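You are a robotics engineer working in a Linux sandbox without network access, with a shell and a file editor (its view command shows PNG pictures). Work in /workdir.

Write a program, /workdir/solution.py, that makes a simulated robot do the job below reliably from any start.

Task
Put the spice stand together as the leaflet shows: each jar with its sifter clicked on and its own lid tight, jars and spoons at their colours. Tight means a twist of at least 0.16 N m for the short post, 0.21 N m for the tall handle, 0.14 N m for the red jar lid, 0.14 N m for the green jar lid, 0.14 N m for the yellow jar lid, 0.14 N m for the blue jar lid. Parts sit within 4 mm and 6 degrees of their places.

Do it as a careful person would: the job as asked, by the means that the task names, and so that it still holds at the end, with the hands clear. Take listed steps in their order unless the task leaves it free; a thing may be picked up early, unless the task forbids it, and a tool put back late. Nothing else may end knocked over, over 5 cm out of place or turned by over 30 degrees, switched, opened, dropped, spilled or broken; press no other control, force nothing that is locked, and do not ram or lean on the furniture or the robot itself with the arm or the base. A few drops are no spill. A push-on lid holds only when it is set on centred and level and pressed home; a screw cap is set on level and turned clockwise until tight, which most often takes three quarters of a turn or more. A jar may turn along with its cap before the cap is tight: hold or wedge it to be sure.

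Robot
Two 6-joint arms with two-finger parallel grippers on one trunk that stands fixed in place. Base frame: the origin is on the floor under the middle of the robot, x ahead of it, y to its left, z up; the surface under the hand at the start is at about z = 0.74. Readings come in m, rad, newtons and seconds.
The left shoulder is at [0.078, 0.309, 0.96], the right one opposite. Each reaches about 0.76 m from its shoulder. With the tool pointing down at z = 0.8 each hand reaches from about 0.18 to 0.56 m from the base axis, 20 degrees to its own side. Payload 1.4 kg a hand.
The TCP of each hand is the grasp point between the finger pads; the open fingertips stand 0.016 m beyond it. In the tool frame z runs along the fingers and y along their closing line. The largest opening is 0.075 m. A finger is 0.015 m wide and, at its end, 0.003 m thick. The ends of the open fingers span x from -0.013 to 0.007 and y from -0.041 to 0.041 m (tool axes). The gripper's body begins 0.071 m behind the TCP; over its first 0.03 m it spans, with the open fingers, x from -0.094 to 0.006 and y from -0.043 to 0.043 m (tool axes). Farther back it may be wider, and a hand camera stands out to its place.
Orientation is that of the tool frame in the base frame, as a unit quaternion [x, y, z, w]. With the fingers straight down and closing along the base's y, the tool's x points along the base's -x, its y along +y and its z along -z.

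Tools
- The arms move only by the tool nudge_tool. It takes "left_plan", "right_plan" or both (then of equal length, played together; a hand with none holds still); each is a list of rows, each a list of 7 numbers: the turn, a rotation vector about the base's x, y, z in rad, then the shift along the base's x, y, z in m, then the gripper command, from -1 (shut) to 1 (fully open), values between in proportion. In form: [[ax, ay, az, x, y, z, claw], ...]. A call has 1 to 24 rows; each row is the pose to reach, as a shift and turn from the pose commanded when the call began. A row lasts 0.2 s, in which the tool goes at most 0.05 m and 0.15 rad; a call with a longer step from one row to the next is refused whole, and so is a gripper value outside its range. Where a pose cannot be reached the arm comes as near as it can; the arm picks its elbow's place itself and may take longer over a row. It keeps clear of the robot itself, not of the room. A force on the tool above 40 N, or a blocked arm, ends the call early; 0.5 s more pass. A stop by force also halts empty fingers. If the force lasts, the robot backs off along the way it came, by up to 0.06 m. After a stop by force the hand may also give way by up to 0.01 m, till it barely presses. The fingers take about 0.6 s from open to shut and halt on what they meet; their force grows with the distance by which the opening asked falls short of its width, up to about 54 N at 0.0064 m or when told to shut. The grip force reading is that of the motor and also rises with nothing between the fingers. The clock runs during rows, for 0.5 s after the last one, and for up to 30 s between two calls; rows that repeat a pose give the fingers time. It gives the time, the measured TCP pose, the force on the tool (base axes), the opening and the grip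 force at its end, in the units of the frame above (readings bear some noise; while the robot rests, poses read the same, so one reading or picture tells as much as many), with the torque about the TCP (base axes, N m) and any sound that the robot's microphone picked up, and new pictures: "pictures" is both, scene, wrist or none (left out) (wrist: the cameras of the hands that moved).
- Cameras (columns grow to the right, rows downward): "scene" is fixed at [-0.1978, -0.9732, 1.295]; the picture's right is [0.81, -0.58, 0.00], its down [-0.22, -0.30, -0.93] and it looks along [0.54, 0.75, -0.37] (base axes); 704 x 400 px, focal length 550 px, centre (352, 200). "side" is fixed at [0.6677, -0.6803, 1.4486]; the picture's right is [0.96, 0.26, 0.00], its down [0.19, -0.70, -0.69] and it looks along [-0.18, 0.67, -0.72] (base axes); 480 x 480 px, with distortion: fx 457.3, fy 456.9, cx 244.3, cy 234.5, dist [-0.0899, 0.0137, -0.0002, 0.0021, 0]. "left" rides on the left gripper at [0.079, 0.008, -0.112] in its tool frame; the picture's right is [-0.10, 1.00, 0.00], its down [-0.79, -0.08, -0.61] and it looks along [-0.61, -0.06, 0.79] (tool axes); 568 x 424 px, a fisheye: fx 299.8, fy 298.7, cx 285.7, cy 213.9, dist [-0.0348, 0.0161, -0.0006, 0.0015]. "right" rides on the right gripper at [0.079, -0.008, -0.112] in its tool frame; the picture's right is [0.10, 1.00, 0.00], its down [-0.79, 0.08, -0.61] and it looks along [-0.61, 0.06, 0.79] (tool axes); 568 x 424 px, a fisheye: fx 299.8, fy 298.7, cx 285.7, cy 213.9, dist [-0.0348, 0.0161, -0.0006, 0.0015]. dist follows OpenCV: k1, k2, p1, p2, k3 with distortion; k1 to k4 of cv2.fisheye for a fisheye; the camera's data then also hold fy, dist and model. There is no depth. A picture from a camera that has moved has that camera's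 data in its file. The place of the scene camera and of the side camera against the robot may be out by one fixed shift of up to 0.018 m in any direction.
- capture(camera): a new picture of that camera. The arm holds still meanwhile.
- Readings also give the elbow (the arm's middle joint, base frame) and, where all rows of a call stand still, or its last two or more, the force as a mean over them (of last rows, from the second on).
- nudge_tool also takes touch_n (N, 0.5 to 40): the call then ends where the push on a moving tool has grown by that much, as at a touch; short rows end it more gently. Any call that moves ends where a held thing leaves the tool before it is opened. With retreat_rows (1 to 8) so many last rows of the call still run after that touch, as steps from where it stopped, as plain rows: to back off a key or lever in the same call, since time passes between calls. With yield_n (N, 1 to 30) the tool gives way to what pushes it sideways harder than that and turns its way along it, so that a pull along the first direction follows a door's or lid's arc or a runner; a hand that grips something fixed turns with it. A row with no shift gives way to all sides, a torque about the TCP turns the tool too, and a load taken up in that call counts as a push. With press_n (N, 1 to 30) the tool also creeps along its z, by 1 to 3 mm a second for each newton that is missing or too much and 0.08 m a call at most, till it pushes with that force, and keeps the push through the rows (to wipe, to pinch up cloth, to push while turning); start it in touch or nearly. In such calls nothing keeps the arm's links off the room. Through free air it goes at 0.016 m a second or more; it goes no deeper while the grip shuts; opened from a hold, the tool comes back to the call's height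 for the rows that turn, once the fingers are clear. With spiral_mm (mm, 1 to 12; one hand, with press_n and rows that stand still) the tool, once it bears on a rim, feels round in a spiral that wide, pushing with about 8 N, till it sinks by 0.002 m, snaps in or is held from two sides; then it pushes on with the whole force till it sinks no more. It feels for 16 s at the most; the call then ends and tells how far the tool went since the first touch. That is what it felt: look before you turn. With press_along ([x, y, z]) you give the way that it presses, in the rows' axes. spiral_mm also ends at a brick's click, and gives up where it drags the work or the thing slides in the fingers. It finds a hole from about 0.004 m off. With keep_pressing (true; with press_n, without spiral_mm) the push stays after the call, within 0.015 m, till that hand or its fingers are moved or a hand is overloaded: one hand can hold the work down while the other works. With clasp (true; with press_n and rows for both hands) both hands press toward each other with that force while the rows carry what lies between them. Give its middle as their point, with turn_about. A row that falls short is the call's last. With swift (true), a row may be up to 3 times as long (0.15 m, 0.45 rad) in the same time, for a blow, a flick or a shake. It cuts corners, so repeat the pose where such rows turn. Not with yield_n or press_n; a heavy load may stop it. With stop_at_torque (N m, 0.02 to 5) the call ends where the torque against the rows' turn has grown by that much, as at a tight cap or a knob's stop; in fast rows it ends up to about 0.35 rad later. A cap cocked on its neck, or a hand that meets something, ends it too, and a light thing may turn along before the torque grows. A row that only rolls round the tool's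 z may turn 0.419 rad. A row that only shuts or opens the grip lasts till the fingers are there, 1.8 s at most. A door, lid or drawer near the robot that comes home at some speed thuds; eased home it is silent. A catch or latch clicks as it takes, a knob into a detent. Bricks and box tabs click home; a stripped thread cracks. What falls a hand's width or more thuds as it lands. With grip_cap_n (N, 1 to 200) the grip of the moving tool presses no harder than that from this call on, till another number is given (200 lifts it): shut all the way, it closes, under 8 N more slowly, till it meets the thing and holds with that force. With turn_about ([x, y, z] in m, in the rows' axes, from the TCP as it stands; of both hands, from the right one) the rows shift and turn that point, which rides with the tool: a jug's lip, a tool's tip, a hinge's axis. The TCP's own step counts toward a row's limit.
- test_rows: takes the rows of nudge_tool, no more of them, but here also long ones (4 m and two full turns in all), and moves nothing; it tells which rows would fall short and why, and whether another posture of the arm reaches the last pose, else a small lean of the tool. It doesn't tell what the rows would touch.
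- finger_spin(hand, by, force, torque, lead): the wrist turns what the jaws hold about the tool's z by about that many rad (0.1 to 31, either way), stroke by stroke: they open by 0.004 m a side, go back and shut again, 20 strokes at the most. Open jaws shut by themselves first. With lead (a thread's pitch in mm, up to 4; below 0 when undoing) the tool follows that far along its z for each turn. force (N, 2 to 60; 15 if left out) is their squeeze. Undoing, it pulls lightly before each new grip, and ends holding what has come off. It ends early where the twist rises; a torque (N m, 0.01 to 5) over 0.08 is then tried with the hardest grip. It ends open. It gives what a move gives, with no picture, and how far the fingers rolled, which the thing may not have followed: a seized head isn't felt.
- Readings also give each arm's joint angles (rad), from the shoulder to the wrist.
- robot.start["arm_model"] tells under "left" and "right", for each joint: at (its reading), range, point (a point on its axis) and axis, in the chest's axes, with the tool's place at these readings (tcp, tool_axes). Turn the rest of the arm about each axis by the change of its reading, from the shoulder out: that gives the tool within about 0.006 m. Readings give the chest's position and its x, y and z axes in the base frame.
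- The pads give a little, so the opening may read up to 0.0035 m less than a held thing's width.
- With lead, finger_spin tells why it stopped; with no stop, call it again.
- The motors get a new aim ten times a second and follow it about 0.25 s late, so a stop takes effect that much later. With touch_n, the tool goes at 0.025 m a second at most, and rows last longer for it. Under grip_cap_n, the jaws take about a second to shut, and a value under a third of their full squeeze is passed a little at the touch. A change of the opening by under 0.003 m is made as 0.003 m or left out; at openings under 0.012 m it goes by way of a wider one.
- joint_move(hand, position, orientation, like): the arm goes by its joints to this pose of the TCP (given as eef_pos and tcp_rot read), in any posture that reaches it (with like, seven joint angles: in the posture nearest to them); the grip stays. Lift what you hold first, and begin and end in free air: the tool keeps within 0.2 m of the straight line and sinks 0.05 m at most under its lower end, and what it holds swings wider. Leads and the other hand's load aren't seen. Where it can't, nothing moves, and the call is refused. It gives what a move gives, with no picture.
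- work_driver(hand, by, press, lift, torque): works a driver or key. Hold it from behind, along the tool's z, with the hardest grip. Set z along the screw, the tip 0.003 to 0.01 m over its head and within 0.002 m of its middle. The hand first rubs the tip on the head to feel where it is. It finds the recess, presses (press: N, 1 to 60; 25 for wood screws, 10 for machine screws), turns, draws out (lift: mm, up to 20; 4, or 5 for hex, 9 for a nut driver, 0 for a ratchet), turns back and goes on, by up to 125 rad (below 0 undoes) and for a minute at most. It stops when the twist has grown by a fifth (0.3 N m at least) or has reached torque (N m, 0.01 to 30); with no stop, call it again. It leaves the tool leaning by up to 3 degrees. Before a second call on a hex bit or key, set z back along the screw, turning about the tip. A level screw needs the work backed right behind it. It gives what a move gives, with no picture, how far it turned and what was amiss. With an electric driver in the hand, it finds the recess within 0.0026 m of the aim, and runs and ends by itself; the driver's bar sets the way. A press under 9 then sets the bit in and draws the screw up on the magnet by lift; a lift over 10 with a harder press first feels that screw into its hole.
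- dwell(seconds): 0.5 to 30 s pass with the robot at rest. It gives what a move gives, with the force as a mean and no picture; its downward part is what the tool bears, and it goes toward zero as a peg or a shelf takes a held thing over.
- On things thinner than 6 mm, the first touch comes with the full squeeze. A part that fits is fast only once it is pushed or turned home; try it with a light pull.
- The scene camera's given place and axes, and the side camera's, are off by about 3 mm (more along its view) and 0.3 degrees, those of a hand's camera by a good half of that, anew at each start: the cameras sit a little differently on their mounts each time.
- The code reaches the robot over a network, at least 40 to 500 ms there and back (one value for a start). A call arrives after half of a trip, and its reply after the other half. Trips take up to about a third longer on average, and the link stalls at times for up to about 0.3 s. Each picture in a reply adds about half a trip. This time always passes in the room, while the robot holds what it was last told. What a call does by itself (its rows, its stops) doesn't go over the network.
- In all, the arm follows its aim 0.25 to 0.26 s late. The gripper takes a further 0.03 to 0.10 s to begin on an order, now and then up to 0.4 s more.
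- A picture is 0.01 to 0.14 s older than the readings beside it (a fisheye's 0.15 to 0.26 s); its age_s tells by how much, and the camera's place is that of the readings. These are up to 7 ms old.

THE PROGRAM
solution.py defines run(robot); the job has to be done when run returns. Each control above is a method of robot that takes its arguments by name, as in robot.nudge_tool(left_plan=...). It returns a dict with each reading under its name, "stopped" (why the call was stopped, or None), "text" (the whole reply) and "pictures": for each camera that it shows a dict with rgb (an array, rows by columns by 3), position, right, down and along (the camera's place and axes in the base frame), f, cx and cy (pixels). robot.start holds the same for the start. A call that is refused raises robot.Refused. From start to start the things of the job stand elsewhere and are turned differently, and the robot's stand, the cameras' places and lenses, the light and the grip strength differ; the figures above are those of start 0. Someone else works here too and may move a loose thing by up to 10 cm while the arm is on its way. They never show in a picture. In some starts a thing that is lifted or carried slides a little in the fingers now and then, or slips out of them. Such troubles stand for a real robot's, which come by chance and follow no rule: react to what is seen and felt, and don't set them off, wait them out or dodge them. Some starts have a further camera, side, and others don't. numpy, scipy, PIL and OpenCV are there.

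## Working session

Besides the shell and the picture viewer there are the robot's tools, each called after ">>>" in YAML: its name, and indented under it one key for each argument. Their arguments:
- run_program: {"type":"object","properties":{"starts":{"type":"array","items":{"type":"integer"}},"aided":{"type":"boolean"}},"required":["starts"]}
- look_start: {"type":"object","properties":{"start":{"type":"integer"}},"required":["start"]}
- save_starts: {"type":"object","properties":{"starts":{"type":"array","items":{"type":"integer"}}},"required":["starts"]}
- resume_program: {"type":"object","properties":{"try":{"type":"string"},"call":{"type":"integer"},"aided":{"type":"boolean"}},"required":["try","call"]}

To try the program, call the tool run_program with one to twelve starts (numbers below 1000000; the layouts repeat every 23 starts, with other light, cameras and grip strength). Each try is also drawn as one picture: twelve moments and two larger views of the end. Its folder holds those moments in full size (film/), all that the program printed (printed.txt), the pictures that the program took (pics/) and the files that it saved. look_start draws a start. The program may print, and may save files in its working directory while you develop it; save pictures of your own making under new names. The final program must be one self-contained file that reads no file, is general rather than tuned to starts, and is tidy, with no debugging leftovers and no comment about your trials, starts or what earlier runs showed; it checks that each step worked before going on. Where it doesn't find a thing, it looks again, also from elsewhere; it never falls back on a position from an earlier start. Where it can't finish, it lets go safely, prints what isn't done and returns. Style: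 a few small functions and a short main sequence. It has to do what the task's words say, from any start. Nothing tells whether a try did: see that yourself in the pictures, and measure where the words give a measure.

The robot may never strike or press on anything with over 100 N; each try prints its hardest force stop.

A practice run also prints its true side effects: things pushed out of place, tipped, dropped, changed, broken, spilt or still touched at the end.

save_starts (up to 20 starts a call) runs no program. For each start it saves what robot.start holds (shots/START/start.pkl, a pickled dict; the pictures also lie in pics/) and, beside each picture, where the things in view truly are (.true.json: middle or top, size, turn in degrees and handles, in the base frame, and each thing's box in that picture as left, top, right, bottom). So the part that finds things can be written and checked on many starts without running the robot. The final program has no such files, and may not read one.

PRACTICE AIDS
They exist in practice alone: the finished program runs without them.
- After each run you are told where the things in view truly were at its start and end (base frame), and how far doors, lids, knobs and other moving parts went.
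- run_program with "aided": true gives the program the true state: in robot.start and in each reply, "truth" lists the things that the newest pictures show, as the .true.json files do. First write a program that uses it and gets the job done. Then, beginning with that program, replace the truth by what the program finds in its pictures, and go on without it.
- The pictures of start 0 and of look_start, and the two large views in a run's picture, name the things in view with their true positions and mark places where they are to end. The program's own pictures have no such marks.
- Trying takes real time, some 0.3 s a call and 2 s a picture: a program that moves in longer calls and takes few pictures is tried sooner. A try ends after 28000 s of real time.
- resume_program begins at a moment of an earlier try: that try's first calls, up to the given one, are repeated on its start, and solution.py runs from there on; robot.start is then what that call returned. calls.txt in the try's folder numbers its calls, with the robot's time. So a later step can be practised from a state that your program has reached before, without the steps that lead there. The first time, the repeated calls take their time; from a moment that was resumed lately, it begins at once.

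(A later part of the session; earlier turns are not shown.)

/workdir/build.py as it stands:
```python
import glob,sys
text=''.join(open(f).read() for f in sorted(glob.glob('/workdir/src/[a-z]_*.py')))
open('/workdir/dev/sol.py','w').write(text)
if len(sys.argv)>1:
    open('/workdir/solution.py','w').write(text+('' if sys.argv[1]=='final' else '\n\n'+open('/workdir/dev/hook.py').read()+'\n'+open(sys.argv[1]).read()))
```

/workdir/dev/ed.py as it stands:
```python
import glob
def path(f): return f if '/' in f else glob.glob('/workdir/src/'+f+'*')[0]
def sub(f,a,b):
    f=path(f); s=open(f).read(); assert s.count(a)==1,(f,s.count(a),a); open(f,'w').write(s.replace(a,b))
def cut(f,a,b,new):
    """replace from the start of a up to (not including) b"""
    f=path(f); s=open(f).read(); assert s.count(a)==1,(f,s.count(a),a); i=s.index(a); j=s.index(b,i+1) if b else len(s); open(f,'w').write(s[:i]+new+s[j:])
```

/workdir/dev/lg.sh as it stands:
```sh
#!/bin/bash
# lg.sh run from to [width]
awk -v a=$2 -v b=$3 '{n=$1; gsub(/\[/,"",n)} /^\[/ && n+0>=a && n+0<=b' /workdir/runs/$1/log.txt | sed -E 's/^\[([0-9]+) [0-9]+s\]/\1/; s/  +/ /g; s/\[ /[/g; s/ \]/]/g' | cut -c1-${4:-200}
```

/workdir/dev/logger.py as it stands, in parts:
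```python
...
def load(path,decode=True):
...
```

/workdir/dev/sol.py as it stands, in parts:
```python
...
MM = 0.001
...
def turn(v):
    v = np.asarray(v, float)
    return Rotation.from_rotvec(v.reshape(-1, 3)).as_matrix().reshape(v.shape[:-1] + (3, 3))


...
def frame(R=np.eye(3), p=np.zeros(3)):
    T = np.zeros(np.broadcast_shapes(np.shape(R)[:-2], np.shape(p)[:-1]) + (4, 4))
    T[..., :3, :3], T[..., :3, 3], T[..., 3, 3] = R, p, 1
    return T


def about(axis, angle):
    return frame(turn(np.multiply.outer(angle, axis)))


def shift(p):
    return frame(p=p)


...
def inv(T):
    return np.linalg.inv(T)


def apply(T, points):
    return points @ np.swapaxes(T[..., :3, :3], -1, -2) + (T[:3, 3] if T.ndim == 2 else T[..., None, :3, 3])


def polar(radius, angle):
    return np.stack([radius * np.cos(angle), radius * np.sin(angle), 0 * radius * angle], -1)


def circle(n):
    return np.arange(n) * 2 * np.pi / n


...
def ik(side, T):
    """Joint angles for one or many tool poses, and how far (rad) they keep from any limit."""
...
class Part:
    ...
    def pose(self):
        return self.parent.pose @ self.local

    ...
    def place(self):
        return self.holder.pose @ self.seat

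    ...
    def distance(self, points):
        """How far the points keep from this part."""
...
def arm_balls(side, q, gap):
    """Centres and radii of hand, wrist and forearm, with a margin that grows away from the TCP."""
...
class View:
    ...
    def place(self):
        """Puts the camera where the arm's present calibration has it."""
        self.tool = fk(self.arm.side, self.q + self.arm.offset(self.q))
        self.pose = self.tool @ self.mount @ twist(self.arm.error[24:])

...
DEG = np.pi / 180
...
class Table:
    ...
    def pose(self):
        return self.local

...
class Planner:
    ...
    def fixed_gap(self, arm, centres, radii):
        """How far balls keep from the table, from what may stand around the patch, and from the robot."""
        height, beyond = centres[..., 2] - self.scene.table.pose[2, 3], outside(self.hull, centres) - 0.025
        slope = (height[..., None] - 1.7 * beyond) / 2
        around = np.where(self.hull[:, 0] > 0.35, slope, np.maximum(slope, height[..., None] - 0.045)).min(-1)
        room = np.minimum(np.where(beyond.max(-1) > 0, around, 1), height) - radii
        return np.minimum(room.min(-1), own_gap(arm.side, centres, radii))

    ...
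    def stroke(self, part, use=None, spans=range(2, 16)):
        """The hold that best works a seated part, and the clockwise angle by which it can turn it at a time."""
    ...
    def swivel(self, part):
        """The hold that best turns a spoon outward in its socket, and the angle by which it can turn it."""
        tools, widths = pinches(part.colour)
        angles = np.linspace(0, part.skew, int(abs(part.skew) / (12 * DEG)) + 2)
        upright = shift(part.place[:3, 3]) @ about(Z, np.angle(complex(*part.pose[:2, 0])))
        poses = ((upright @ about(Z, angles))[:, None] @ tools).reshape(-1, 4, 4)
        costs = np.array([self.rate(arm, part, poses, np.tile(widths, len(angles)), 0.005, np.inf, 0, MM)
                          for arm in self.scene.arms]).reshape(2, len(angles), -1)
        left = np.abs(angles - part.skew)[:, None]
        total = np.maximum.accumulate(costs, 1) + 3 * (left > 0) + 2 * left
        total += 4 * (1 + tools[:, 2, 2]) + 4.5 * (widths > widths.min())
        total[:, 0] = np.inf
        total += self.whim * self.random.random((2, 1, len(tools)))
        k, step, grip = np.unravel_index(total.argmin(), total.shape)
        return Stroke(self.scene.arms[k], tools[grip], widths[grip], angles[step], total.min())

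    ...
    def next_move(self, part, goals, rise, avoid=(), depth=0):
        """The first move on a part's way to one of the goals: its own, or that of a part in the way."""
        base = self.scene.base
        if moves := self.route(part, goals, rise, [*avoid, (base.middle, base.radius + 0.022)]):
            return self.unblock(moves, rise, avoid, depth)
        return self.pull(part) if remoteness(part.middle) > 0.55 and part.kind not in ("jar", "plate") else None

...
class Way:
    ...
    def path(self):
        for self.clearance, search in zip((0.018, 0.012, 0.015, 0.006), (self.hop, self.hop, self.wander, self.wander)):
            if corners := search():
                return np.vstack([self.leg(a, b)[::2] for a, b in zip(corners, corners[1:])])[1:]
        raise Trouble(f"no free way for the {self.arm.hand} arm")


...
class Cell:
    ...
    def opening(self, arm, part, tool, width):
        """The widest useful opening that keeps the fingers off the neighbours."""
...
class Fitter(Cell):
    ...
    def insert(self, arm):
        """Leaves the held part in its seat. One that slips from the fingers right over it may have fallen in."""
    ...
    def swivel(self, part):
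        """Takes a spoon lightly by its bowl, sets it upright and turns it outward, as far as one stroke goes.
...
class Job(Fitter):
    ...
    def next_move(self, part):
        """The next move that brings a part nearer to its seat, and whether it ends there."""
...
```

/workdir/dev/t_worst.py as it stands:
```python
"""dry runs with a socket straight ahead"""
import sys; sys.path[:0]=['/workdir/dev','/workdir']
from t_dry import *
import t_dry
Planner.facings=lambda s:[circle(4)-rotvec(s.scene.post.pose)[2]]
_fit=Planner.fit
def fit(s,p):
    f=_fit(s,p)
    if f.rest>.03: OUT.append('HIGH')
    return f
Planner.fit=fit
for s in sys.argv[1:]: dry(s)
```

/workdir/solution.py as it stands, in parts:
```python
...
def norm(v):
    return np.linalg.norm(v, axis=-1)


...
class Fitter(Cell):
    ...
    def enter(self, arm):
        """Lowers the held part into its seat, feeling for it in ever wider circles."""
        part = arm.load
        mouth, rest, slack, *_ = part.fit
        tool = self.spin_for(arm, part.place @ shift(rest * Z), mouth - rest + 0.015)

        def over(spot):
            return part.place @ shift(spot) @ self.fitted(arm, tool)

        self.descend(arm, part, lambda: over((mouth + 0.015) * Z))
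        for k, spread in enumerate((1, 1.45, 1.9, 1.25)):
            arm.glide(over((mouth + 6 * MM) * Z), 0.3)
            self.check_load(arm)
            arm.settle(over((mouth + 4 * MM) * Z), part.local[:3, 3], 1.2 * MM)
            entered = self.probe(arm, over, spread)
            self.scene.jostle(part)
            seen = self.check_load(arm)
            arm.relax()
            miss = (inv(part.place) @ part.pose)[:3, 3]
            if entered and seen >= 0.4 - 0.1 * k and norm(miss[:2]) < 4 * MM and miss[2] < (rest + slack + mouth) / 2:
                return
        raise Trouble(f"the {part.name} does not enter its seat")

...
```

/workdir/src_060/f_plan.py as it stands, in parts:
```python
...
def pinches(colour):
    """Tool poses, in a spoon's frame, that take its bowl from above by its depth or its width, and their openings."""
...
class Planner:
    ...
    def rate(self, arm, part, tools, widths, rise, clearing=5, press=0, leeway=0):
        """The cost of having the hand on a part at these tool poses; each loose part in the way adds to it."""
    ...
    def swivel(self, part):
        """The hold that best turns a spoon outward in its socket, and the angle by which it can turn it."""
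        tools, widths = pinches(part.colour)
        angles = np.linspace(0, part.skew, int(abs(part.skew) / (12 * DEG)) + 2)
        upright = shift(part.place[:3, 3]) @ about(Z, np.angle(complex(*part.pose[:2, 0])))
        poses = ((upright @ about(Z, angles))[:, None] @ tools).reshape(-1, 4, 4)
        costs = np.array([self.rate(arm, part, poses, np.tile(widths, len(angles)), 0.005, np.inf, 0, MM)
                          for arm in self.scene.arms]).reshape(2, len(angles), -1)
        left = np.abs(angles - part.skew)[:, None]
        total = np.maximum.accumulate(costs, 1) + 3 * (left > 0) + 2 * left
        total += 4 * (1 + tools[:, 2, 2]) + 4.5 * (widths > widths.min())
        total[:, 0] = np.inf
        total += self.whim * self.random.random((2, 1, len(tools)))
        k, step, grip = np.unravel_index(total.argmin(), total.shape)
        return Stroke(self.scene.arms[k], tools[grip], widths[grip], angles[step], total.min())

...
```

View /workdir/pics/sheet.jpg

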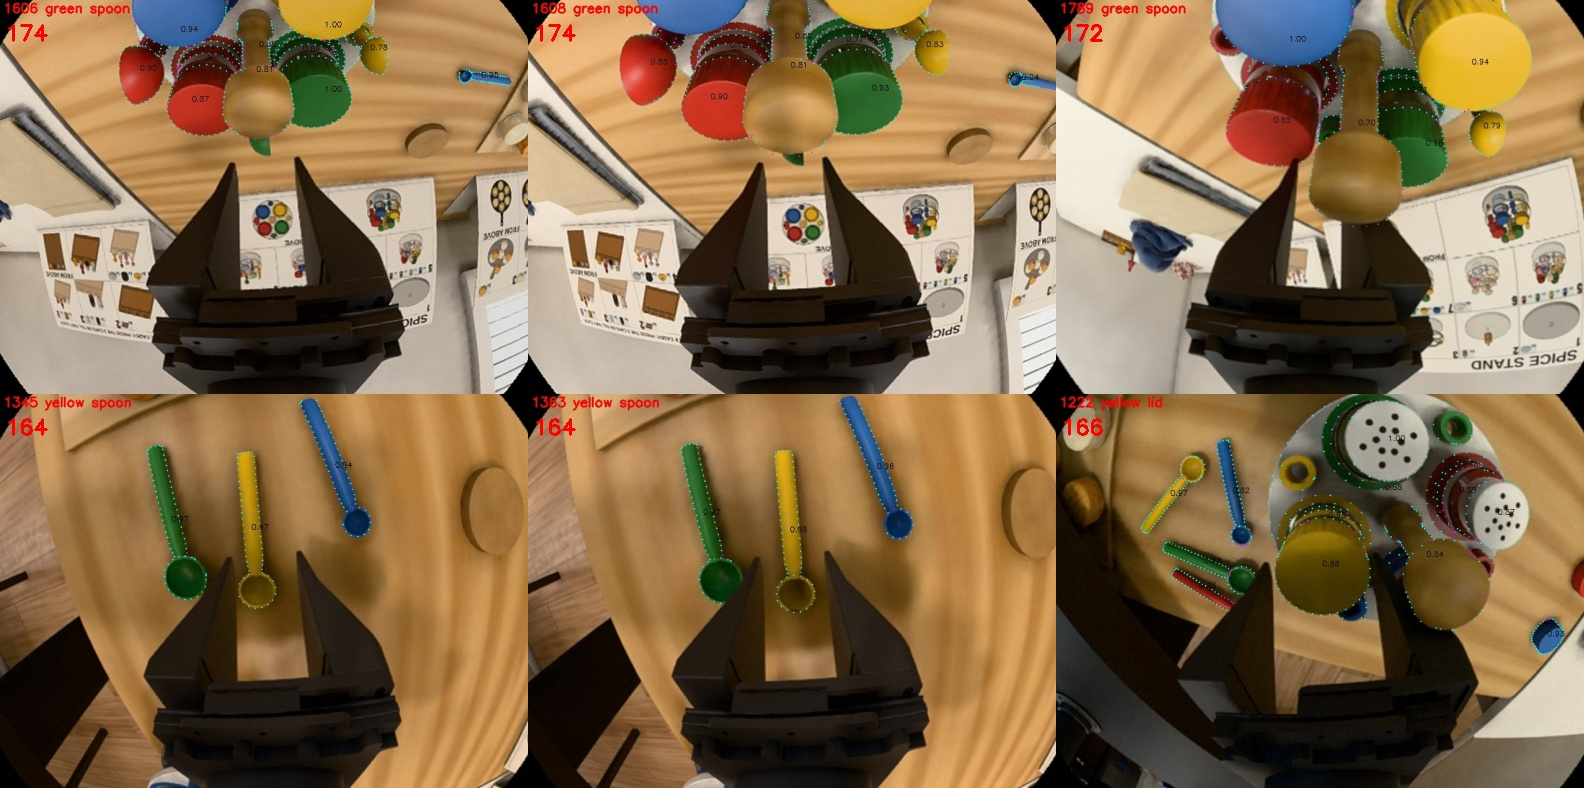

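```bash
cd /workdir; grep -c "does not get where" runs/04[1-9]_*/log.txt runs/05*/log.txt | grep -v ":0"; cat > /tmp/t3.py <<'EOF'
import sys,pickle; sys.path[:0]=['/workdir/dev','/workdir']
from sol import *
np.set_printoptions(precision=1,suppress=True,linewidth=200)
def show(job,arm,p,T,w):
    op=job.opening(arm,p,T,w); q,spare=ik(arm.side,T); c,r=arm_balls(arm.side,q,op); loc=apply(inv(T),c)*1e3
    print(' ',arm.hand,'opening %.0f'%(op*1e3),'q',q.round(2).tolist(),'spare %.2f'%spare,'z',T[:3,2].round(2).tolist(),'x',T[:3,0].round(2).tolist(),'fixed %.0f'%(1e3*job.planner.fixed_gap(arm,c,r)))
    for o in job.scene.known:
        g=o.distance(c)-r; k=g.argmin()
        if g[k]<.008: print('    ',o.name,'%.1f'%(g[k]*1e3),'ball',loc[k],'r%.0f'%(r[k]*1e3))
for ck in ('060_start174/ck_1621','060_start174/ck_1658','060_start172/ck_1803','060_start172/ck_1842'):
    job=pickle.load(open(f'/workdir/runs/{ck}.pkl','rb'))[0]; job.planner.whim=0; p=job.scene.spoons[0]; s=job.planner.swivel(p); print(ck,'cost %.1f'%s.cost,(inv(p.seat)@p.local)[:3,3]*1e3); show(job,s.arm,p,p.pose@s.tool,s.width)
job=pickle.load(open('/workdir/runs/060_start164/ck_1339.pkl','rb'))[0]; p=job.scene.spoons[1]; m,_=job.next_move(p); show(job,m.arm,p,p.pose@m.tool,.0105); print(m.arm.bias*1e3,(m.arm.aim-m.arm.q)*1e3)
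job=pickle.load(open('/workdir/runs/060_start166/ck_1237.pkl','rb'))[0]; p=job.scene.lids[1]; job.planner.whim=0; s=job.planner.stroke(p); print(s.span/DEG,s.cost); show(job,s.arm,p,p.pose@s.tool,s.width)
EOF
python3 /tmp/t3.py; grep "STROKE yellow lid" runs/060_start166/log.txt
```

```text
runs/041_start89/log.txt:1
runs/046_start113/log.txt:1
runs/046_start96/log.txt:1
060_start174/ck_1621 cost 5.0 [-2.8 -1.1  0.9]
  left opening 30 q [0.73, 1.3, 0.24, 1.26, 1.82, 0.64] spare -0.04 z [0.4, -0.03, -0.92] x [-0.91, 0.05, -0.4] fixed 104
     green lid 4.3 ball [ 7.4 20.6  6.2] r2
     red lid 5.5 ball [  7.4 -14.7   6.2] r2
     green spoon 5.1 ball [  3.2 -14.   14.2] r2
060_start174/ck_1658 cost 5.1 [-3.5  0.1  0.5]
  left opening 24 q [0.74, 1.3, 0.24, 1.27, 1.82, 0.62] spare -0.06 z [0.4, -0.02, -0.92] x [-0.91, 0.07, -0.4] fixed 103
     green lid 3.4 ball [ 9.7 19.1  6.1] r2
     red lid 5.6 ball [  9.2 -10.7   0.6] r3
     green spoon 0.5 ball [ 5.4 -9.4 14.1] r2
060_start172/ck_1803 cost 1.6 [-1.8 -2.3  1.1]
  right opening 24 q [0.75, 1.31, 0.24, 1.3, 1.91, 0.7] spare -0.08 z [0.43, -0.06, -0.9] x [-0.9, -0.01, -0.43] fixed 101
     green lid 3.5 ball [10.5  8.7  0.7] r3
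     red lid 2.0 ball [ 11.  -21.1   6.2] r2
     green spoon -1.4 ball [ 6.8  7.5 14.2] r2
     sifter 6.8 ball [ 11.  -21.1   6.2] r2
060_start172/ck_1842 cost 1.6 [-1.4 -2.1  0.9]
  right opening 24 q [0.75, 1.31, 0.24, 1.29, 1.91, 0.69] spare -0.07 z [0.43, -0.05, -0.9] x [-0.9, -0.02, -0.43] fixed 101
     green lid 3.5 ball [10.2  9.1  0.6] r3
     red lid 3.0 ball [ 10.8 -20.7   6.1] r2
     green spoon -1.0 ball [ 6.5  7.9 14.1] r2
     sifter 7.7 ball [ 10.8 -20.7   6.1] r2
  left opening 34 q [0.49, 1.08, 1.18, 1.0, 1.88, -1.23] spare 0.38 z [0.05, 0.32, -0.94] x [0.16, 0.93, 0.33] fixed 4
     yellow spoon 7.8 ball [-22.1  20.9  -6. ] r4
[  5.9 -16.4   9.1   5.9  21.4  19.6] [ 14.1 -21.6  34.8 -21.7  19.   20.7]
45.0 9.503885885789826
  right opening 70 q [0.87, 0.57, 1.61, 0.53, 1.77, 0.38] spare 0.55 z [0.42, 0.18, -0.89] x [-0.8, -0.38, -0.46] fixed 67
     handle 6.3 ball [-47.  -42.5 -33. ] r9
[1123 2400s] STROKE yellow lid left span 45 tilt 10 cost 9.3
[1237 2598s] STROKE yellow lid right span 45 tilt 30 cost 9.9
```

```bash
cd /workdir; cat > /tmp/e.py <<'EOF'
import sys; sys.path.insert(0,'/workdir/dev')
from ed import *
sub('f_','''        poses = ((upright @ about(Z, angles))[:, None] @ tools).reshape(-1, 4, 4)
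''','''        poses = (np.array([part.pose, *upright @ about(Z, angles[1:])])[:, None] @ tools).reshape(-1, 4, 4)
''')
EOF
python3 /tmp/e.py; python3 build.py; cat > /tmp/t4.py <<'EOF'
import sys,pickle,glob; sys.path[:0]=['/workdir/dev','/workdir']
from sol import *
np.set_printoptions(precision=1,suppress=True,linewidth=220)
run=sys.argv[1]; job=pickle.load(open(sorted(glob.glob(f'/workdir/runs/060_start{run}/sp_*.pkl'))[-1],'rb'))[0]; job.planner.whim=0; rnd=np.random.default_rng(1)
for p in job.scene.spoons: p.lost=False
sp=sorted(job.scene.spoons,key=lambda p:p.place[0,3])
for p in (sp[-1],sp[0]):
    keep=p.local; out=[]
    for yaw in circle(24):
        lean=shift(.055*Z)@frame(turn(polar(4*DEG,rnd.uniform(0,6.3))))@shift(-.055*Z)
        p.local=p.seat@lean@about(Z,yaw); s=job.planner.swivel(p); out.append('%.0f/%.0f:%.0f'%(s.span/DEG,p.skew/DEG,s.cost))
    p.local=keep; print(run,p.name,p.place[:2,3].round(2).tolist(),*out,flush=True)
EOF
export OMP_NUM_THREADS=1 OPENBLAS_NUM_THREADS=1; time (echo 174 172 170 183 177 164 162 165| tr ' ' '\n' | xargs -P2 -n1 python3 /tmp/t4.py)
```

```text
172 green spoon [0.5, 0.06] -0/-0:1 -15/-15:1 -30/-30:1 -45/-45:1 -60/-60:1 -75/-75:1 -90/-90:1 -105/-105:1 -120/-120:1 -135/-135:2 -150/-150:2 -71/-165:8 -36/-180:10 118/165:6 104/150:6 90/135:6 76/120:6 58/105:6 45/90:6 21/75:6 60/60:2 45/45:2 30/30:2 15/15:2
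174 green spoon [0.49, -0.07] -0/-0:1 -15/-15:1 -30/-30:2 -34/-45:5 -40/-60:5 -54/-75:5 -79/-90:5 -47/-105:6 -65/-120:6 -79/-135:6 -92/-150:6 -106/-165:6 -120/-180:6 71/165:7 69/150:8 34/135:7 120/120:1 105/105:1 90/90:1 75/75:1 60/60:1 45/45:1 30/30:1 15/15:1
172 blue spoon [0.36, 0.07] -108/-180:6 141/165:4 127/150:4 112/135:4 87/120:5 105/105:0 90/90:1 75/75:1 60/60:0 45/45:0 30/30:0 15/15:0 -0/-0:0 -15/-15:0 -30/-30:0 -45/-45:0 -60/-60:0 -75/-75:0 -90/-90:0 -105/-105:1 -120/-120:0 -135/-135:0 -150/-150:0 -165/-165:1
174 blue spoon [0.36, -0.05] -144/-180:5 118/165:6 150/150:1 135/135:1 120/120:1 105/105:0 90/90:0 75/75:1 60/60:0 45/45:0 30/30:0 15/15:0 -0/-0:0 -15/-15:0 -30/-30:0 -45/-45:0 -60/-60:0 -75/-75:0 -90/-90:0 -105/-105:1 -120/-120:0 -135/-135:1 -150/-150:1 -130/-165:5
170 yellow spoon [0.52, -0.09] 90/90:2 75/75:2 60/60:2 23/45:5 30/30:2 15/15:2 -0/-0:2 -15/-15:2 -30/-30:2 -45/-45:6 -24/-60:5 -43/-75:5 -56/-90:5 -70/-105:5 -87/-120:5 -101/-135:5 -115/-150:5 -130/-165:5 -144/-180:6 12/165:10 0/150:inf 135/135:2 120/120:2 105/105:2
183 yellow spoon [0.43, -0.1] 90/90:0 75/75:1 60/60:0 45/45:0 30/30:0 15/15:0 -0/-0:1 -15/-15:0 -30/-30:1 -45/-45:1 -60/-60:1 -75/-75:1 -90/-90:2 -105/-105:1 -109/-120:4 -101/-135:5 -138/-150:4 -130/-165:5 -168/-180:4 165/165:1 150/150:1 135/135:0 120/120:0 105/105:0
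170 red spoon [0.39, -0.11] -90/-90:1 -105/-105:1 -120/-120:1 -135/-135:1 -150/-150:1 -165/-165:1 -180/-180:1 165/165:1 150/150:1 135/135:1 120/120:1 105/105:1 90/90:1 75/75:1 60/60:2 45/45:1 30/30:1 15/15:0 0/0:0 -15/-15:0 -30/-30:1 -45/-45:1 -60/-60:1 -75/-75:1
183 red spoon [0.29, -0.09] -90/-90:1 -105/-105:1 -120/-120:2 -101/-135:5 -115/-150:5 -130/-165:5 -144/-180:5 83/165:6 150/150:1 135/135:1 120/120:1 105/105:1 90/90:1 75/75:1 60/60:1 45/45:1 30/30:0 15/15:0 0/0:0 -15/-15:0 -30/-30:1 -45/-45:1 -60/-60:2 -75/-75:1
177 green spoon [0.43, -0.05] -0/-0:0 -15/-15:1 -30/-30:1 -45/-45:1 -60/-60:1 -75/-75:1 -90/-90:1 -105/-105:1 -120/-120:1 -90/-135:6 -104/-150:6 -118/-165:6 -132/-180:6 106/165:6 92/150:6 68/135:6 120/120:1 105/105:1 90/90:0 75/75:0 60/60:1 45/45:0 30/30:1 15/15:0
164 yellow spoon [0.48, -0.04] 90/90:1 75/75:1 60/60:1 45/45:1 30/30:1 15/15:1 -0/-0:1 -15/-15:1 -30/-30:1 -45/-45:5 -60/-60:1 -75/-75:1 -90/-90:1 -105/-105:1 -55/-120:6 -79/-135:6 -92/-150:6 -118/-165:6 -120/-180:6 83/165:7 69/150:7 135/135:1 120/120:1 105/105:1
177 blue spoon [0.3, -0.03] -132/-180:5 130/165:5 115/150:5 135/135:1 120/120:1 105/105:0 90/90:0 75/75:1 60/60:0 45/45:0 30/30:0 15/15:0 -0/-0:0 -15/-15:0 -30/-30:0 -45/-45:0 -60/-60:0 -75/-75:0 -90/-90:0 -105/-105:1 -120/-120:0 -135/-135:0 -150/-150:1 -118/-165:5
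164 red spoon [0.34, -0.05] -90/-90:1 -105/-105:1 -120/-120:1 -101/-135:5 -115/-150:5 -130/-165:5 -144/-180:5 83/165:6 150/150:1 135/135:1 120/120:1 105/105:1 90/90:1 75/75:1 60/60:1 45/45:1 30/30:0 15/15:0 0/0:0 -15/-15:0 -30/-30:1 0/-45:inf -60/-60:2 -75/-75:1
162 yellow spoon [0.51, -0.05] 56/90:5 43/75:5 24/60:6 45/45:2 30/30:2 15/15:2 -0/-0:1 -15/-15:1 -30/-30:1 -11/-45:5 -60/-60:2 -64/-75:4 -79/-90:4 -93/-105:4 -109/-120:4 -124/-135:5 -138/-150:5 -24/-165:9 -48/-180:9 130/165:5 115/150:5 101/135:5 84/120:5 70/105:5
165 red spoon [0.48, -0.0] -45/-90:7 -12/-105:7 -33/-120:7 -34/-135:7 -58/-150:7 -59/-165:7 36/180:9 130/165:5 115/150:5 101/135:5 87/120:5 70/105:5 56/90:5 75/75:1 12/60:7 45/45:2 30/30:1 15/15:1 0/0:1 -15/-15:1 -30/-30:6 -22/-45:5 0/-60:inf -11/-75:11
162 red spoon [0.41, -0.13] -90/-90:1 -105/-105:1 -120/-120:1 -135/-135:1 -150/-150:1 -165/-165:1 -180/-180:1 165/165:1 150/150:1 135/135:1 120/120:1 105/105:1 90/90:1 75/75:1 50/60:5 45/45:1 30/30:1 15/15:0 0/0:0 -15/-15:0 -30/-30:1 -45/-45:1 -60/-60:1 -75/-75:1
165 yellow spoon [0.36, 0.07] 90/90:1 75/75:0 60/60:0 45/45:0 30/30:0 15/15:0 0/0:0 -15/-15:0 -30/-30:0 -45/-45:0 -60/-60:0 -75/-75:1 -90/-90:0 -105/-105:0 -120/-120:0 -135/-135:0 -150/-150:0 -165/-165:0 -180/-180:0 165/165:0 150/150:0 135/135:0 120/120:0 105/105:0
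real	0m35.331s
user	1m2.956s
sys	0m3.444s
```

```bash
cd /workdir; cat > /tmp/e.py <<'EOF'
import sys; sys.path.insert(0,'/workdir/dev')
from ed import *
cut('f_','''        """The hold that best turns a spoon outward''','''        total += 4 * (1 + tools''','''        """The hold that best takes a spoon as it leans in its socket and turns it outward, and the angle by which
        it can turn it."""
        tools, widths = pinches(part.colour)
        angles = np.linspace(0, part.skew, int(abs(part.skew) / (12 * DEG)) + 2)
        upright = shift(part.place[:3, 3]) @ about(Z, np.angle(complex(*part.pose[:2, 0])) + angles)
        poses = (np.array([part.pose, *upright])[:, None] @ tools).reshape(-1, 4, 4)
        costs = np.array([self.rate(arm, part, poses, np.resize(widths, len(poses)), 0.005, np.inf, 0, MM)
                          for arm in self.scene.arms]).reshape(2, -1, len(tools))
        costs[:, 0] = np.minimum(costs[:, 0], 9)
        left = np.abs(angles - part.skew)[:, None]
        total = np.maximum.accumulate(costs, 1)[:, 1:] + 3 * (left > 0) + 2 * left
''')
EOF
python3 /tmp/e.py; python3 build.py; grep -n -A18 "def swivel" src/f_plan.py; export OMP_NUM_THREADS=1 OPENBLAS_NUM_THREADS=1; echo 174 172 170 183 177 164 162 165| tr ' ' '\n' | xargs -P2 -n1 python3 /tmp/t4.py > /tmp/t4.txt; grep -c inf /tmp/t4.txt; grep "^170 y\|^165 r\|^174 g" /tmp/t4.txt; python3 /tmp/t3.py | grep -A1 "^060" | cut -c1-110
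```

```text
208:    def swivel(self, part):
209-        """The hold that best takes a spoon as it leans in its socket and turns it outward, and the angle by which
210-        it can turn it."""
211-        tools, widths = pinches(part.colour)
212-        angles = np.linspace(0, part.skew, int(abs(part.skew) / (12 * DEG)) + 2)
213-        upright = shift(part.place[:3, 3]) @ about(Z, np.angle(complex(*part.pose[:2, 0])) + angles)
214-        poses = (np.array([part.pose, *upright])[:, None] @ tools).reshape(-1, 4, 4)
215-        costs = np.array([self.rate(arm, part, poses, np.resize(widths, len(poses)), 0.005, np.inf, 0, MM)
216-                          for arm in self.scene.arms]).reshape(2, -1, len(tools))
217-        costs[:, 0] = np.minimum(costs[:, 0], 9)
218-        left = np.abs(angles - part.skew)[:, None]
219-        total = np.maximum.accumulate(costs, 1)[:, 1:] + 3 * (left > 0) + 2 * left
220-        total += 4 * (1 + tools[:, 2, 2]) + 4.5 * (widths > widths.min())
221-        total[:, 0] = np.inf
222-        total += self.whim * self.random.random((2, 1, len(tools)))
223-        k, step, grip = np.unravel_index(total.argmin(), total.shape)
224-        return Stroke(self.scene.arms[k], tools[grip], widths[grip], angles[step], total.min())
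225-
226-    def facings(self):
0
174 green spoon [0.49, -0.07] -0/-0:1 -15/-15:1 -30/-30:2 -34/-45:5 -40/-60:5 -64/-75:5 -79/-90:5 -47/-105:6 -65/-120:6 -79/-135:6 -92/-150:6 -106/-165:6 -120/-180:6 82/165:8 69/150:8 34/135:7 120/120:1 105/105:1 90/90:1 75/75:1 60/60:1 45/45:1 30/30:1 15/15:1
170 yellow spoon [0.52, -0.09] 90/90:2 75/75:2 60/60:2 23/45:5 30/30:2 15/15:2 -0/-0:2 -15/-15:2 -30/-30:2 -45/-45:6 -24/-60:5 -43/-75:5 -56/-90:5 -70/-105:5 -87/-120:5 -101/-135:5 -115/-150:5 -130/-165:5 -144/-180:6 12/165:10 150/150:9 135/135:2 120/120:2 105/105:2
165 red spoon [0.48, -0.0] -45/-90:7 -12/-105:7 -33/-120:7 -34/-135:7 -69/-150:7 -59/-165:7 36/180:9 141/165:6 115/150:5 101/135:5 87/120:5 70/105:5 56/90:5 75/75:1 12/60:7 45/45:2 30/30:1 15/15:1 0/0:1 -15/-15:1 -10/-30:13 -22/-45:5 -20/-60:14 -11/-75:11
060_start174/ck_1621 cost 6.0 [-2.8 -1.1  0.9]
  right opening 38 q [0.52, 0.74, 1.3, 0.76, 1.8, 0.54] spare 0.42 z [0.4, -0.03, -0.92] x [-0.91, 0.05, -0.4]
--
060_start174/ck_1658 cost 5.9 [-3.5  0.1  0.5]
  right opening 38 q [0.52, 0.74, 1.31, 0.75, 1.79, 0.55] spare 0.43 z [0.4, -0.02, -0.92] x [-0.91, 0.07, -0.
--
060_start172/ck_1803 cost 5.8 [-1.8 -2.3  1.1]
  left opening 24 q [0.51, 0.69, 1.41, 0.63, 1.73, 0.47] spare 0.47 z [0.43, -0.06, -0.9] x [-0.9, -0.01, -0.4
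--
060_start172/ck_1842 cost 5.8 [-1.4 -2.1  0.9]
  left opening 24 q [0.51, 0.69, 1.4, 0.63, 1.74, 0.48] spare 0.46 z [0.43, -0.05, -0.9] x [-0.9, -0.02, -0.43
```

```bash
cd /workdir; for x in "060_start166 715 790" "060_start172 790 865" "060_start170 380 450" "060_start167 1575 1642"; do echo == $x; dev/lg.sh $x | grep -v "settle" | sed 's/ F \[.*//; s/ low:.*//' | cut -c1-90 | awk '/push/{printf "%s;", $4" "$5" "$6; next}{print}' | cut -c1-420; done
```

```text
== 060_start166 715 790
715 look yellow jar 0.68 moved [-1. 1. 0.5] 0.7deg
718 look yellow jar 0.54 moved [-0.1 -0.6 -0.1] 0.3deg
[-0.8 1.1 46.8];[-0.7 1. 45.5];[-0.5 1. 45.8];[-0.9 -1.8 46.2];[1.8 2.4 46.8];[-3.3 -0.4 46.3];[2.3 -1.7 47.2];[-3.7 5.8 43.];[-5.5 6.8 31.6];[-4.6 6.5 19.6];[-3.7 5. 3.7];[-2. 4.4 2.];[-2. 4.4 1.9];734 look yellow jar 0.65 moved [0.4 -0.3 -0.] 0.1deg
737 look yellow jar 0.72 moved [-0.8 0.1 -0.2] 0.5deg
[-1. -0.7 47.1];[-1.6 0.9 46.3];[1.7 -4.1 47.4];[1.8 2.5 47.3];[-4.4 -0.3 46.7];[2.8 -4.1 47.7];[-3.1 4.5 44.8];[-3.3 4.1 44.];[-1.2 -5.8 47.4];[6.7 2. 48.3];[-5.1 1.5 46.4];[-4.9 1.4 46.6];[-0.6 -5.8 47.8];[1.2 6.2 47.1];[-2.9 -4.4 47.3];[7.5 0.6 48.4];[-6.2 5.9 43.6];[-5.1 7. 35.5];[-5.2 6.6 22.5];[-4.2 5.2 8.3];[-3.7 4.2 2.5];[-3.7 3.8 2.5];761 look yellow jar 0.72 moved [0.3 -0.3 0.1] 0.2deg
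764 look yellow jar 0.66 moved [0.3 -0.5 -0.6] 0.1deg
[-0.9 -0.3 46.8];[-2.3 1.1 45.9];[1.3 -2.7 46.2];[1.8 -0.2 47.];[-3.9 -0.7 46.2];[2.7 -2.2 47.3];[-2.2 4.5 44.4];[-4.9 5.8 35.7];[-4.8 5.8 25.2];[-3.9 5. 9.3];[-3.5 4.1 2.2];[-3.4 3.7 2.2];780 look yellow jar 0.67 moved [0.2 -0.1 0.3] 0.1deg
781 TROUBLE the yellow jar does not enter its seat
787 PUT AWAY yellow jar
787 wander 4 1.1s
== 060_start172 790 865
[-1.9 -4. 45.5];[3.8 -0.9 46.4];[-2.8 4.3 45.8];[-1.2 -4.4 46.4];794 look yellow jar 0.74 moved [0.3 0.4 0.7] 0.4deg
797 look yellow jar 0.77 moved [0.9 -0.3 -0.1] 0.4deg
[0.7 0.8 45.7];[0.8 0.8 45.6];[-1.2 0.4 46.1];[0.6 -1.5 46.4];[1.2 2.7 45.1];[1.3 2.1 45.];[-1.8 -0.4 45.6];[2.7 -2.6 46.3];[0.9 4.4 43.9];[1.2 4.3 44.];[-2.9 -4.1 46.];[4.6 1.2 46.1];[-5. 1.4 46.5];[2.5 -4.2 46.8];[2.8 7.5 41.3];[3. 5.9 32.7];[1.5 5.5 20.2];[0.8 4.2 4.2];[2. 4.1 0.9];[2. 4.1 0.8];819 look yellow jar 0.58 moved [-0.5 0.3 0.6] 0.2deg
822 look yellow jar 0.75 moved [1.5 0.8 0.1] 0.6deg
[0.7 1.8 46.];[1.1 1.5 45.7];[-3.1 0.5 46.6];[-0.5 -2.8 46.7];[3.4 6.1 42.5];[3.7 6.1 40.9];[2.9 6.2 29.1];[2.1 5.9 14.3];[2. 5.3 1.5];[2.2 5.1 1.3];836 look yellow jar 0.63 moved [-0.6 -0.4 0.5] 0.1deg
839 look yellow jar 0.78 moved [1.2 0.2 -0.2] 0.3deg
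[0.1 1.5 46.1];[1.1 1.1 45.9];[0. -0.4 46.];[-0.2 -3.3 46.5];[1.3 2.4 45.4];[-2.3 -2. 46.3];[2.8 -1.6 46.6];[-1.7 4. 46.];[-1.8 -3.8 46.6];[3.6 5.6 41.8];[3.6 5.6 34.];[2.2 6. 21.7];[1.2 5.2 7.];[2.3 4.6 1.2];[2.1 4.2 1.2];857 look yellow jar 0.60 moved [-0.4 0. 0.6] 0.1deg
858 TROUBLE the yellow jar does not enter its seat
864 PUT AWAY yellow jar
== 060_start170 380 450
380 look handle 0.80 moved [0.6 0.6 0.5] 0.4deg
[2.3 0.5 12.8];[0.5 -0.1 12.];[-0.4 -1.1 11.4];[0.7 -0. 12.3];[-1.5 0.6 12.2];[1.5 -0.7 11.6];[-0.8 1.1 12.1];[-1.8 -1.6 11.3];[2.1 0.9 12.4];[-1.8 0. 11.];[-2. 1.6 12.1];[0.2 -1.4 11.4];[0.7 2.3 12.3];[-2.2 -1.1 11.3];[2.8 -0.5 12.1];[-1.8 2.1 11.8];[0.2 -3.6 11.8];401 look handle 0.67 moved [-0.6 0.1 1.1] 0.7deg
404 look handle 0.72 moved [-1.6 1.3 -1.1] 1.0deg
[0.4 1.1 12.1];[-0.8 0.9 12.4];[0.7 -2.3 11.6];[1.2 1.3 12.];[-2. -0.2 11.3];[1.6 -0.1 12.2];[-0.9 1.4 12.2];[-2.4 -3.1 11.5];[2.5 0.4 12.5];[-2.1 -0.1 11.5];[1. -3.3 11.7];[0.3 3.7 12.2];[-2.2 -0. 11.4];[3.6 -1.1 11.7];[-1.4 3.3 12.1];[0.4 -3.6 11.6];424 look handle 0.59 moved [-0.6 -0. 1.8] 0.9deg
427 look handle 0.69 moved [-1.5 0.7 -0.7] 1.1deg
[-1.5 1.6 13.5];[0.6 0.1 12.6];[0. -1.1 12.6];[0.6 1.9 13.5];[-2.3 -5.5 1.7];[-2.9 -5. 1.9];435 look handle 0.59 moved [-0.7 1. 0.5] 1.1deg
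438 look handle 0.52 moved [-1.4 -0. -0.1] 0.9deg
[-1.1 0.2 13.4];[-1. 0.2 12.6];[-1.3 -7.8 1.6];[-2.3 -5.3 1.8];445 look handle 0.50 moved [-0.1 0.5 0.5] 0.5deg
446 TROUBLE the handle does not enter its seat
450 PUT AWAY handle
== 060_start167 1575 1642
[0.5 0.3 60.4];[0.5 1.1 59.6];[-1.6 1.3 55.1];[-1.1 1.2 51.1];[-0.7 1.8 47.1];[-1. 2.2 46.5];[-0.6 0.1 46.3];[-0.4 0.5 46.6];[-1. 0.3 46.4];1585 look green spoon 0.65 moved [0.1 0.1 1.] 0.2deg
1588 look green spoon 0.67 moved [-0.4 -0. -0.2] 0.2deg
[0.5 -0.1 61.1];[-0.9 0.4 59.];[-1. 0.6 56.7];[-0.9 0.5 48.6];[-1.1 1.5 46.8];[-1.4 1.7 46.6];[-0.8 1.1 46.6];[-0.9 1.3 47.1];[-1. 0.8 46.9];1603 look green spoon 0.86 moved [0.3 -0.1 1.1] 0.2deg
1606 look green spoon 0.91 moved [-0.3 -0.5 -0.6] 0.3deg
[-2.4 -1. 61.8];[-0.7 -0.1 60.];[-0.6 0.1 56.3];[-0.3 0.5 48.3];[-0.7 1. 46.6];[-0.9 1. 46.1];[-0. 0.8 45.9];[-0.2 1. 46.3];[-0.6 0.6 46.2];1620 look green spoon 0.77 moved [0.1 -0. 1.2] 0.1deg
1623 look green spoon 0.68 moved [0.8 0.7 -0.9] 0.3deg
[-0. -0. 61.1];[-1.7 2. 62.];[-1.2 -2.7 59.3];[-0.6 -1.8 56.7];[0.2 -1.9 49.9];[-0.6 -1.7 44.4];[-1.1 -1.7 43.1];[-1. -1.6 43.1];[0.5 -1.8 44.4];[0.5 -2.4 43.8];[0.7 -2.5 43.8];1638 look green spoon 0.86 moved [-0.5 0.3 1.2] 0.2deg
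1639 TROUBLE the green spoon does not enter its seat
```

```bash
cd /workdir; cat > /tmp/e.py <<'EOF'
import sys; sys.path.insert(0,'/workdir/dev')
from ed import *
sub('h_','''        mouth, rest, slack, *_ = part.fit
        tool =''','''        mouth, rest, slack, _, spacing = part.fit
        tool =''')
sub('h_','''            if entered and seen >= 0.4 - 0.1 * k and norm(miss[:2]) < 4 * MM and miss[2] < (rest + slack + mouth) / 2:
''','''            inside = norm(miss[:2]) < 7 * spacing and miss[2] < (rest + slack + mouth) / 2
            if entered and inside and seen >= 0.4 - 0.1 * k:
''')
EOF
python3 /tmp/e.py; python3 build.py final; awk 'length>120' src/*.py; python3 -m pyflakes solution.py 2>&1 | head; export OMP_NUM_THREADS=1 OPENBLAS_NUM_THREADS=1; (echo 13 11 | tr ' ' '\n' | xargs -P2 -n1 python3 dev/t_worst.py; echo 0 4 7 10 | tr ' ' '\n' | xargs -P2 -n1 python3 dev/t_dry.py) > /tmp/worst.txt; awk -F'|' '{print substr($1,1,3) "|" $NF}' /tmp/worst.txt; grep -o '!![a-z ]*' /tmp/worst.txt; cp -r src src_061; md5sum solution.py; head -20 solution.py; grep -n "open(\|import " solution.py
```

```text
python3.13: No module named pyflakes
13 | {r30 of 30 w12 t14} {r-15 of -15 w18 t14} l:green spoon h58 t-90 p3>ly {r45 of 45 w14 t14} HIGH {r-47 of -105 w10 t28} {l-58 of -58 w10 t28}  plate 0 59s
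11 | {l-60 of -60 w12 t14} HIGH l:green spoon h58 t-90 p3>ly HIGH {r64 of 75 w14 t28} {r11 of 11 w14 t42} {r60 of 60 w10 t14} {r-15 of -15 w18 t14}  plate 84 75s
0 r| {r75 of 75 w14 t14} {r-45 of -45 w18 t14} {l-60 of -60 w12 t28} {r45 of 45 w10 t14}  plate 40 78s
4 l| {l-45 of -45 w12 t14} {r45 of 45 w18 t28} {r-45 of -45 w10 t14} r:green spoon h58 t55 p35 i15>ly {l-60 of -60 w14 t14}  plate 57 118s
7 l| r:yellow spoon h58 t90 p2>ly {l30 of 30 w12 t14} {r30 of 30 w18 t28} {l-45 of -45 w14 t14} l:blue spoon h58 t-90 p15 i15>ly {l-45 of -45 w10 t14}  plate 44 107s
10 | {l-60 of -60 w12 t28} {r45 of 45 w14 t14} {r-45 of -45 w18 t14} {r45 of 45 w10 t14}  plate 39 69s
!!post cannot be put there as it is held 
db42b4dbca0d8860f9d791585f5e832d  solution.py
"""Puts the spice stand together: post, plate, handle, jars, sifters, lids, spoons."""
from collections import namedtuple
from functools import cache

import cv2
import numpy as np
from scipy.spatial import ConvexHull
from scipy.spatial.transform import Rotation

# ---------------------------------------------------------------- geometry

X, Y, Z = np.eye(3)
TABLE = 0.74
MM = 0.001


def norm(v):
    return np.linalg.norm(v, axis=-1)


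2:from collections import namedtuple
3:from functools import cache
5:import cv2
6:import numpy as np
7:from scipy.spatial import ConvexHull
8:from scipy.spatial.transform import Rotation
```

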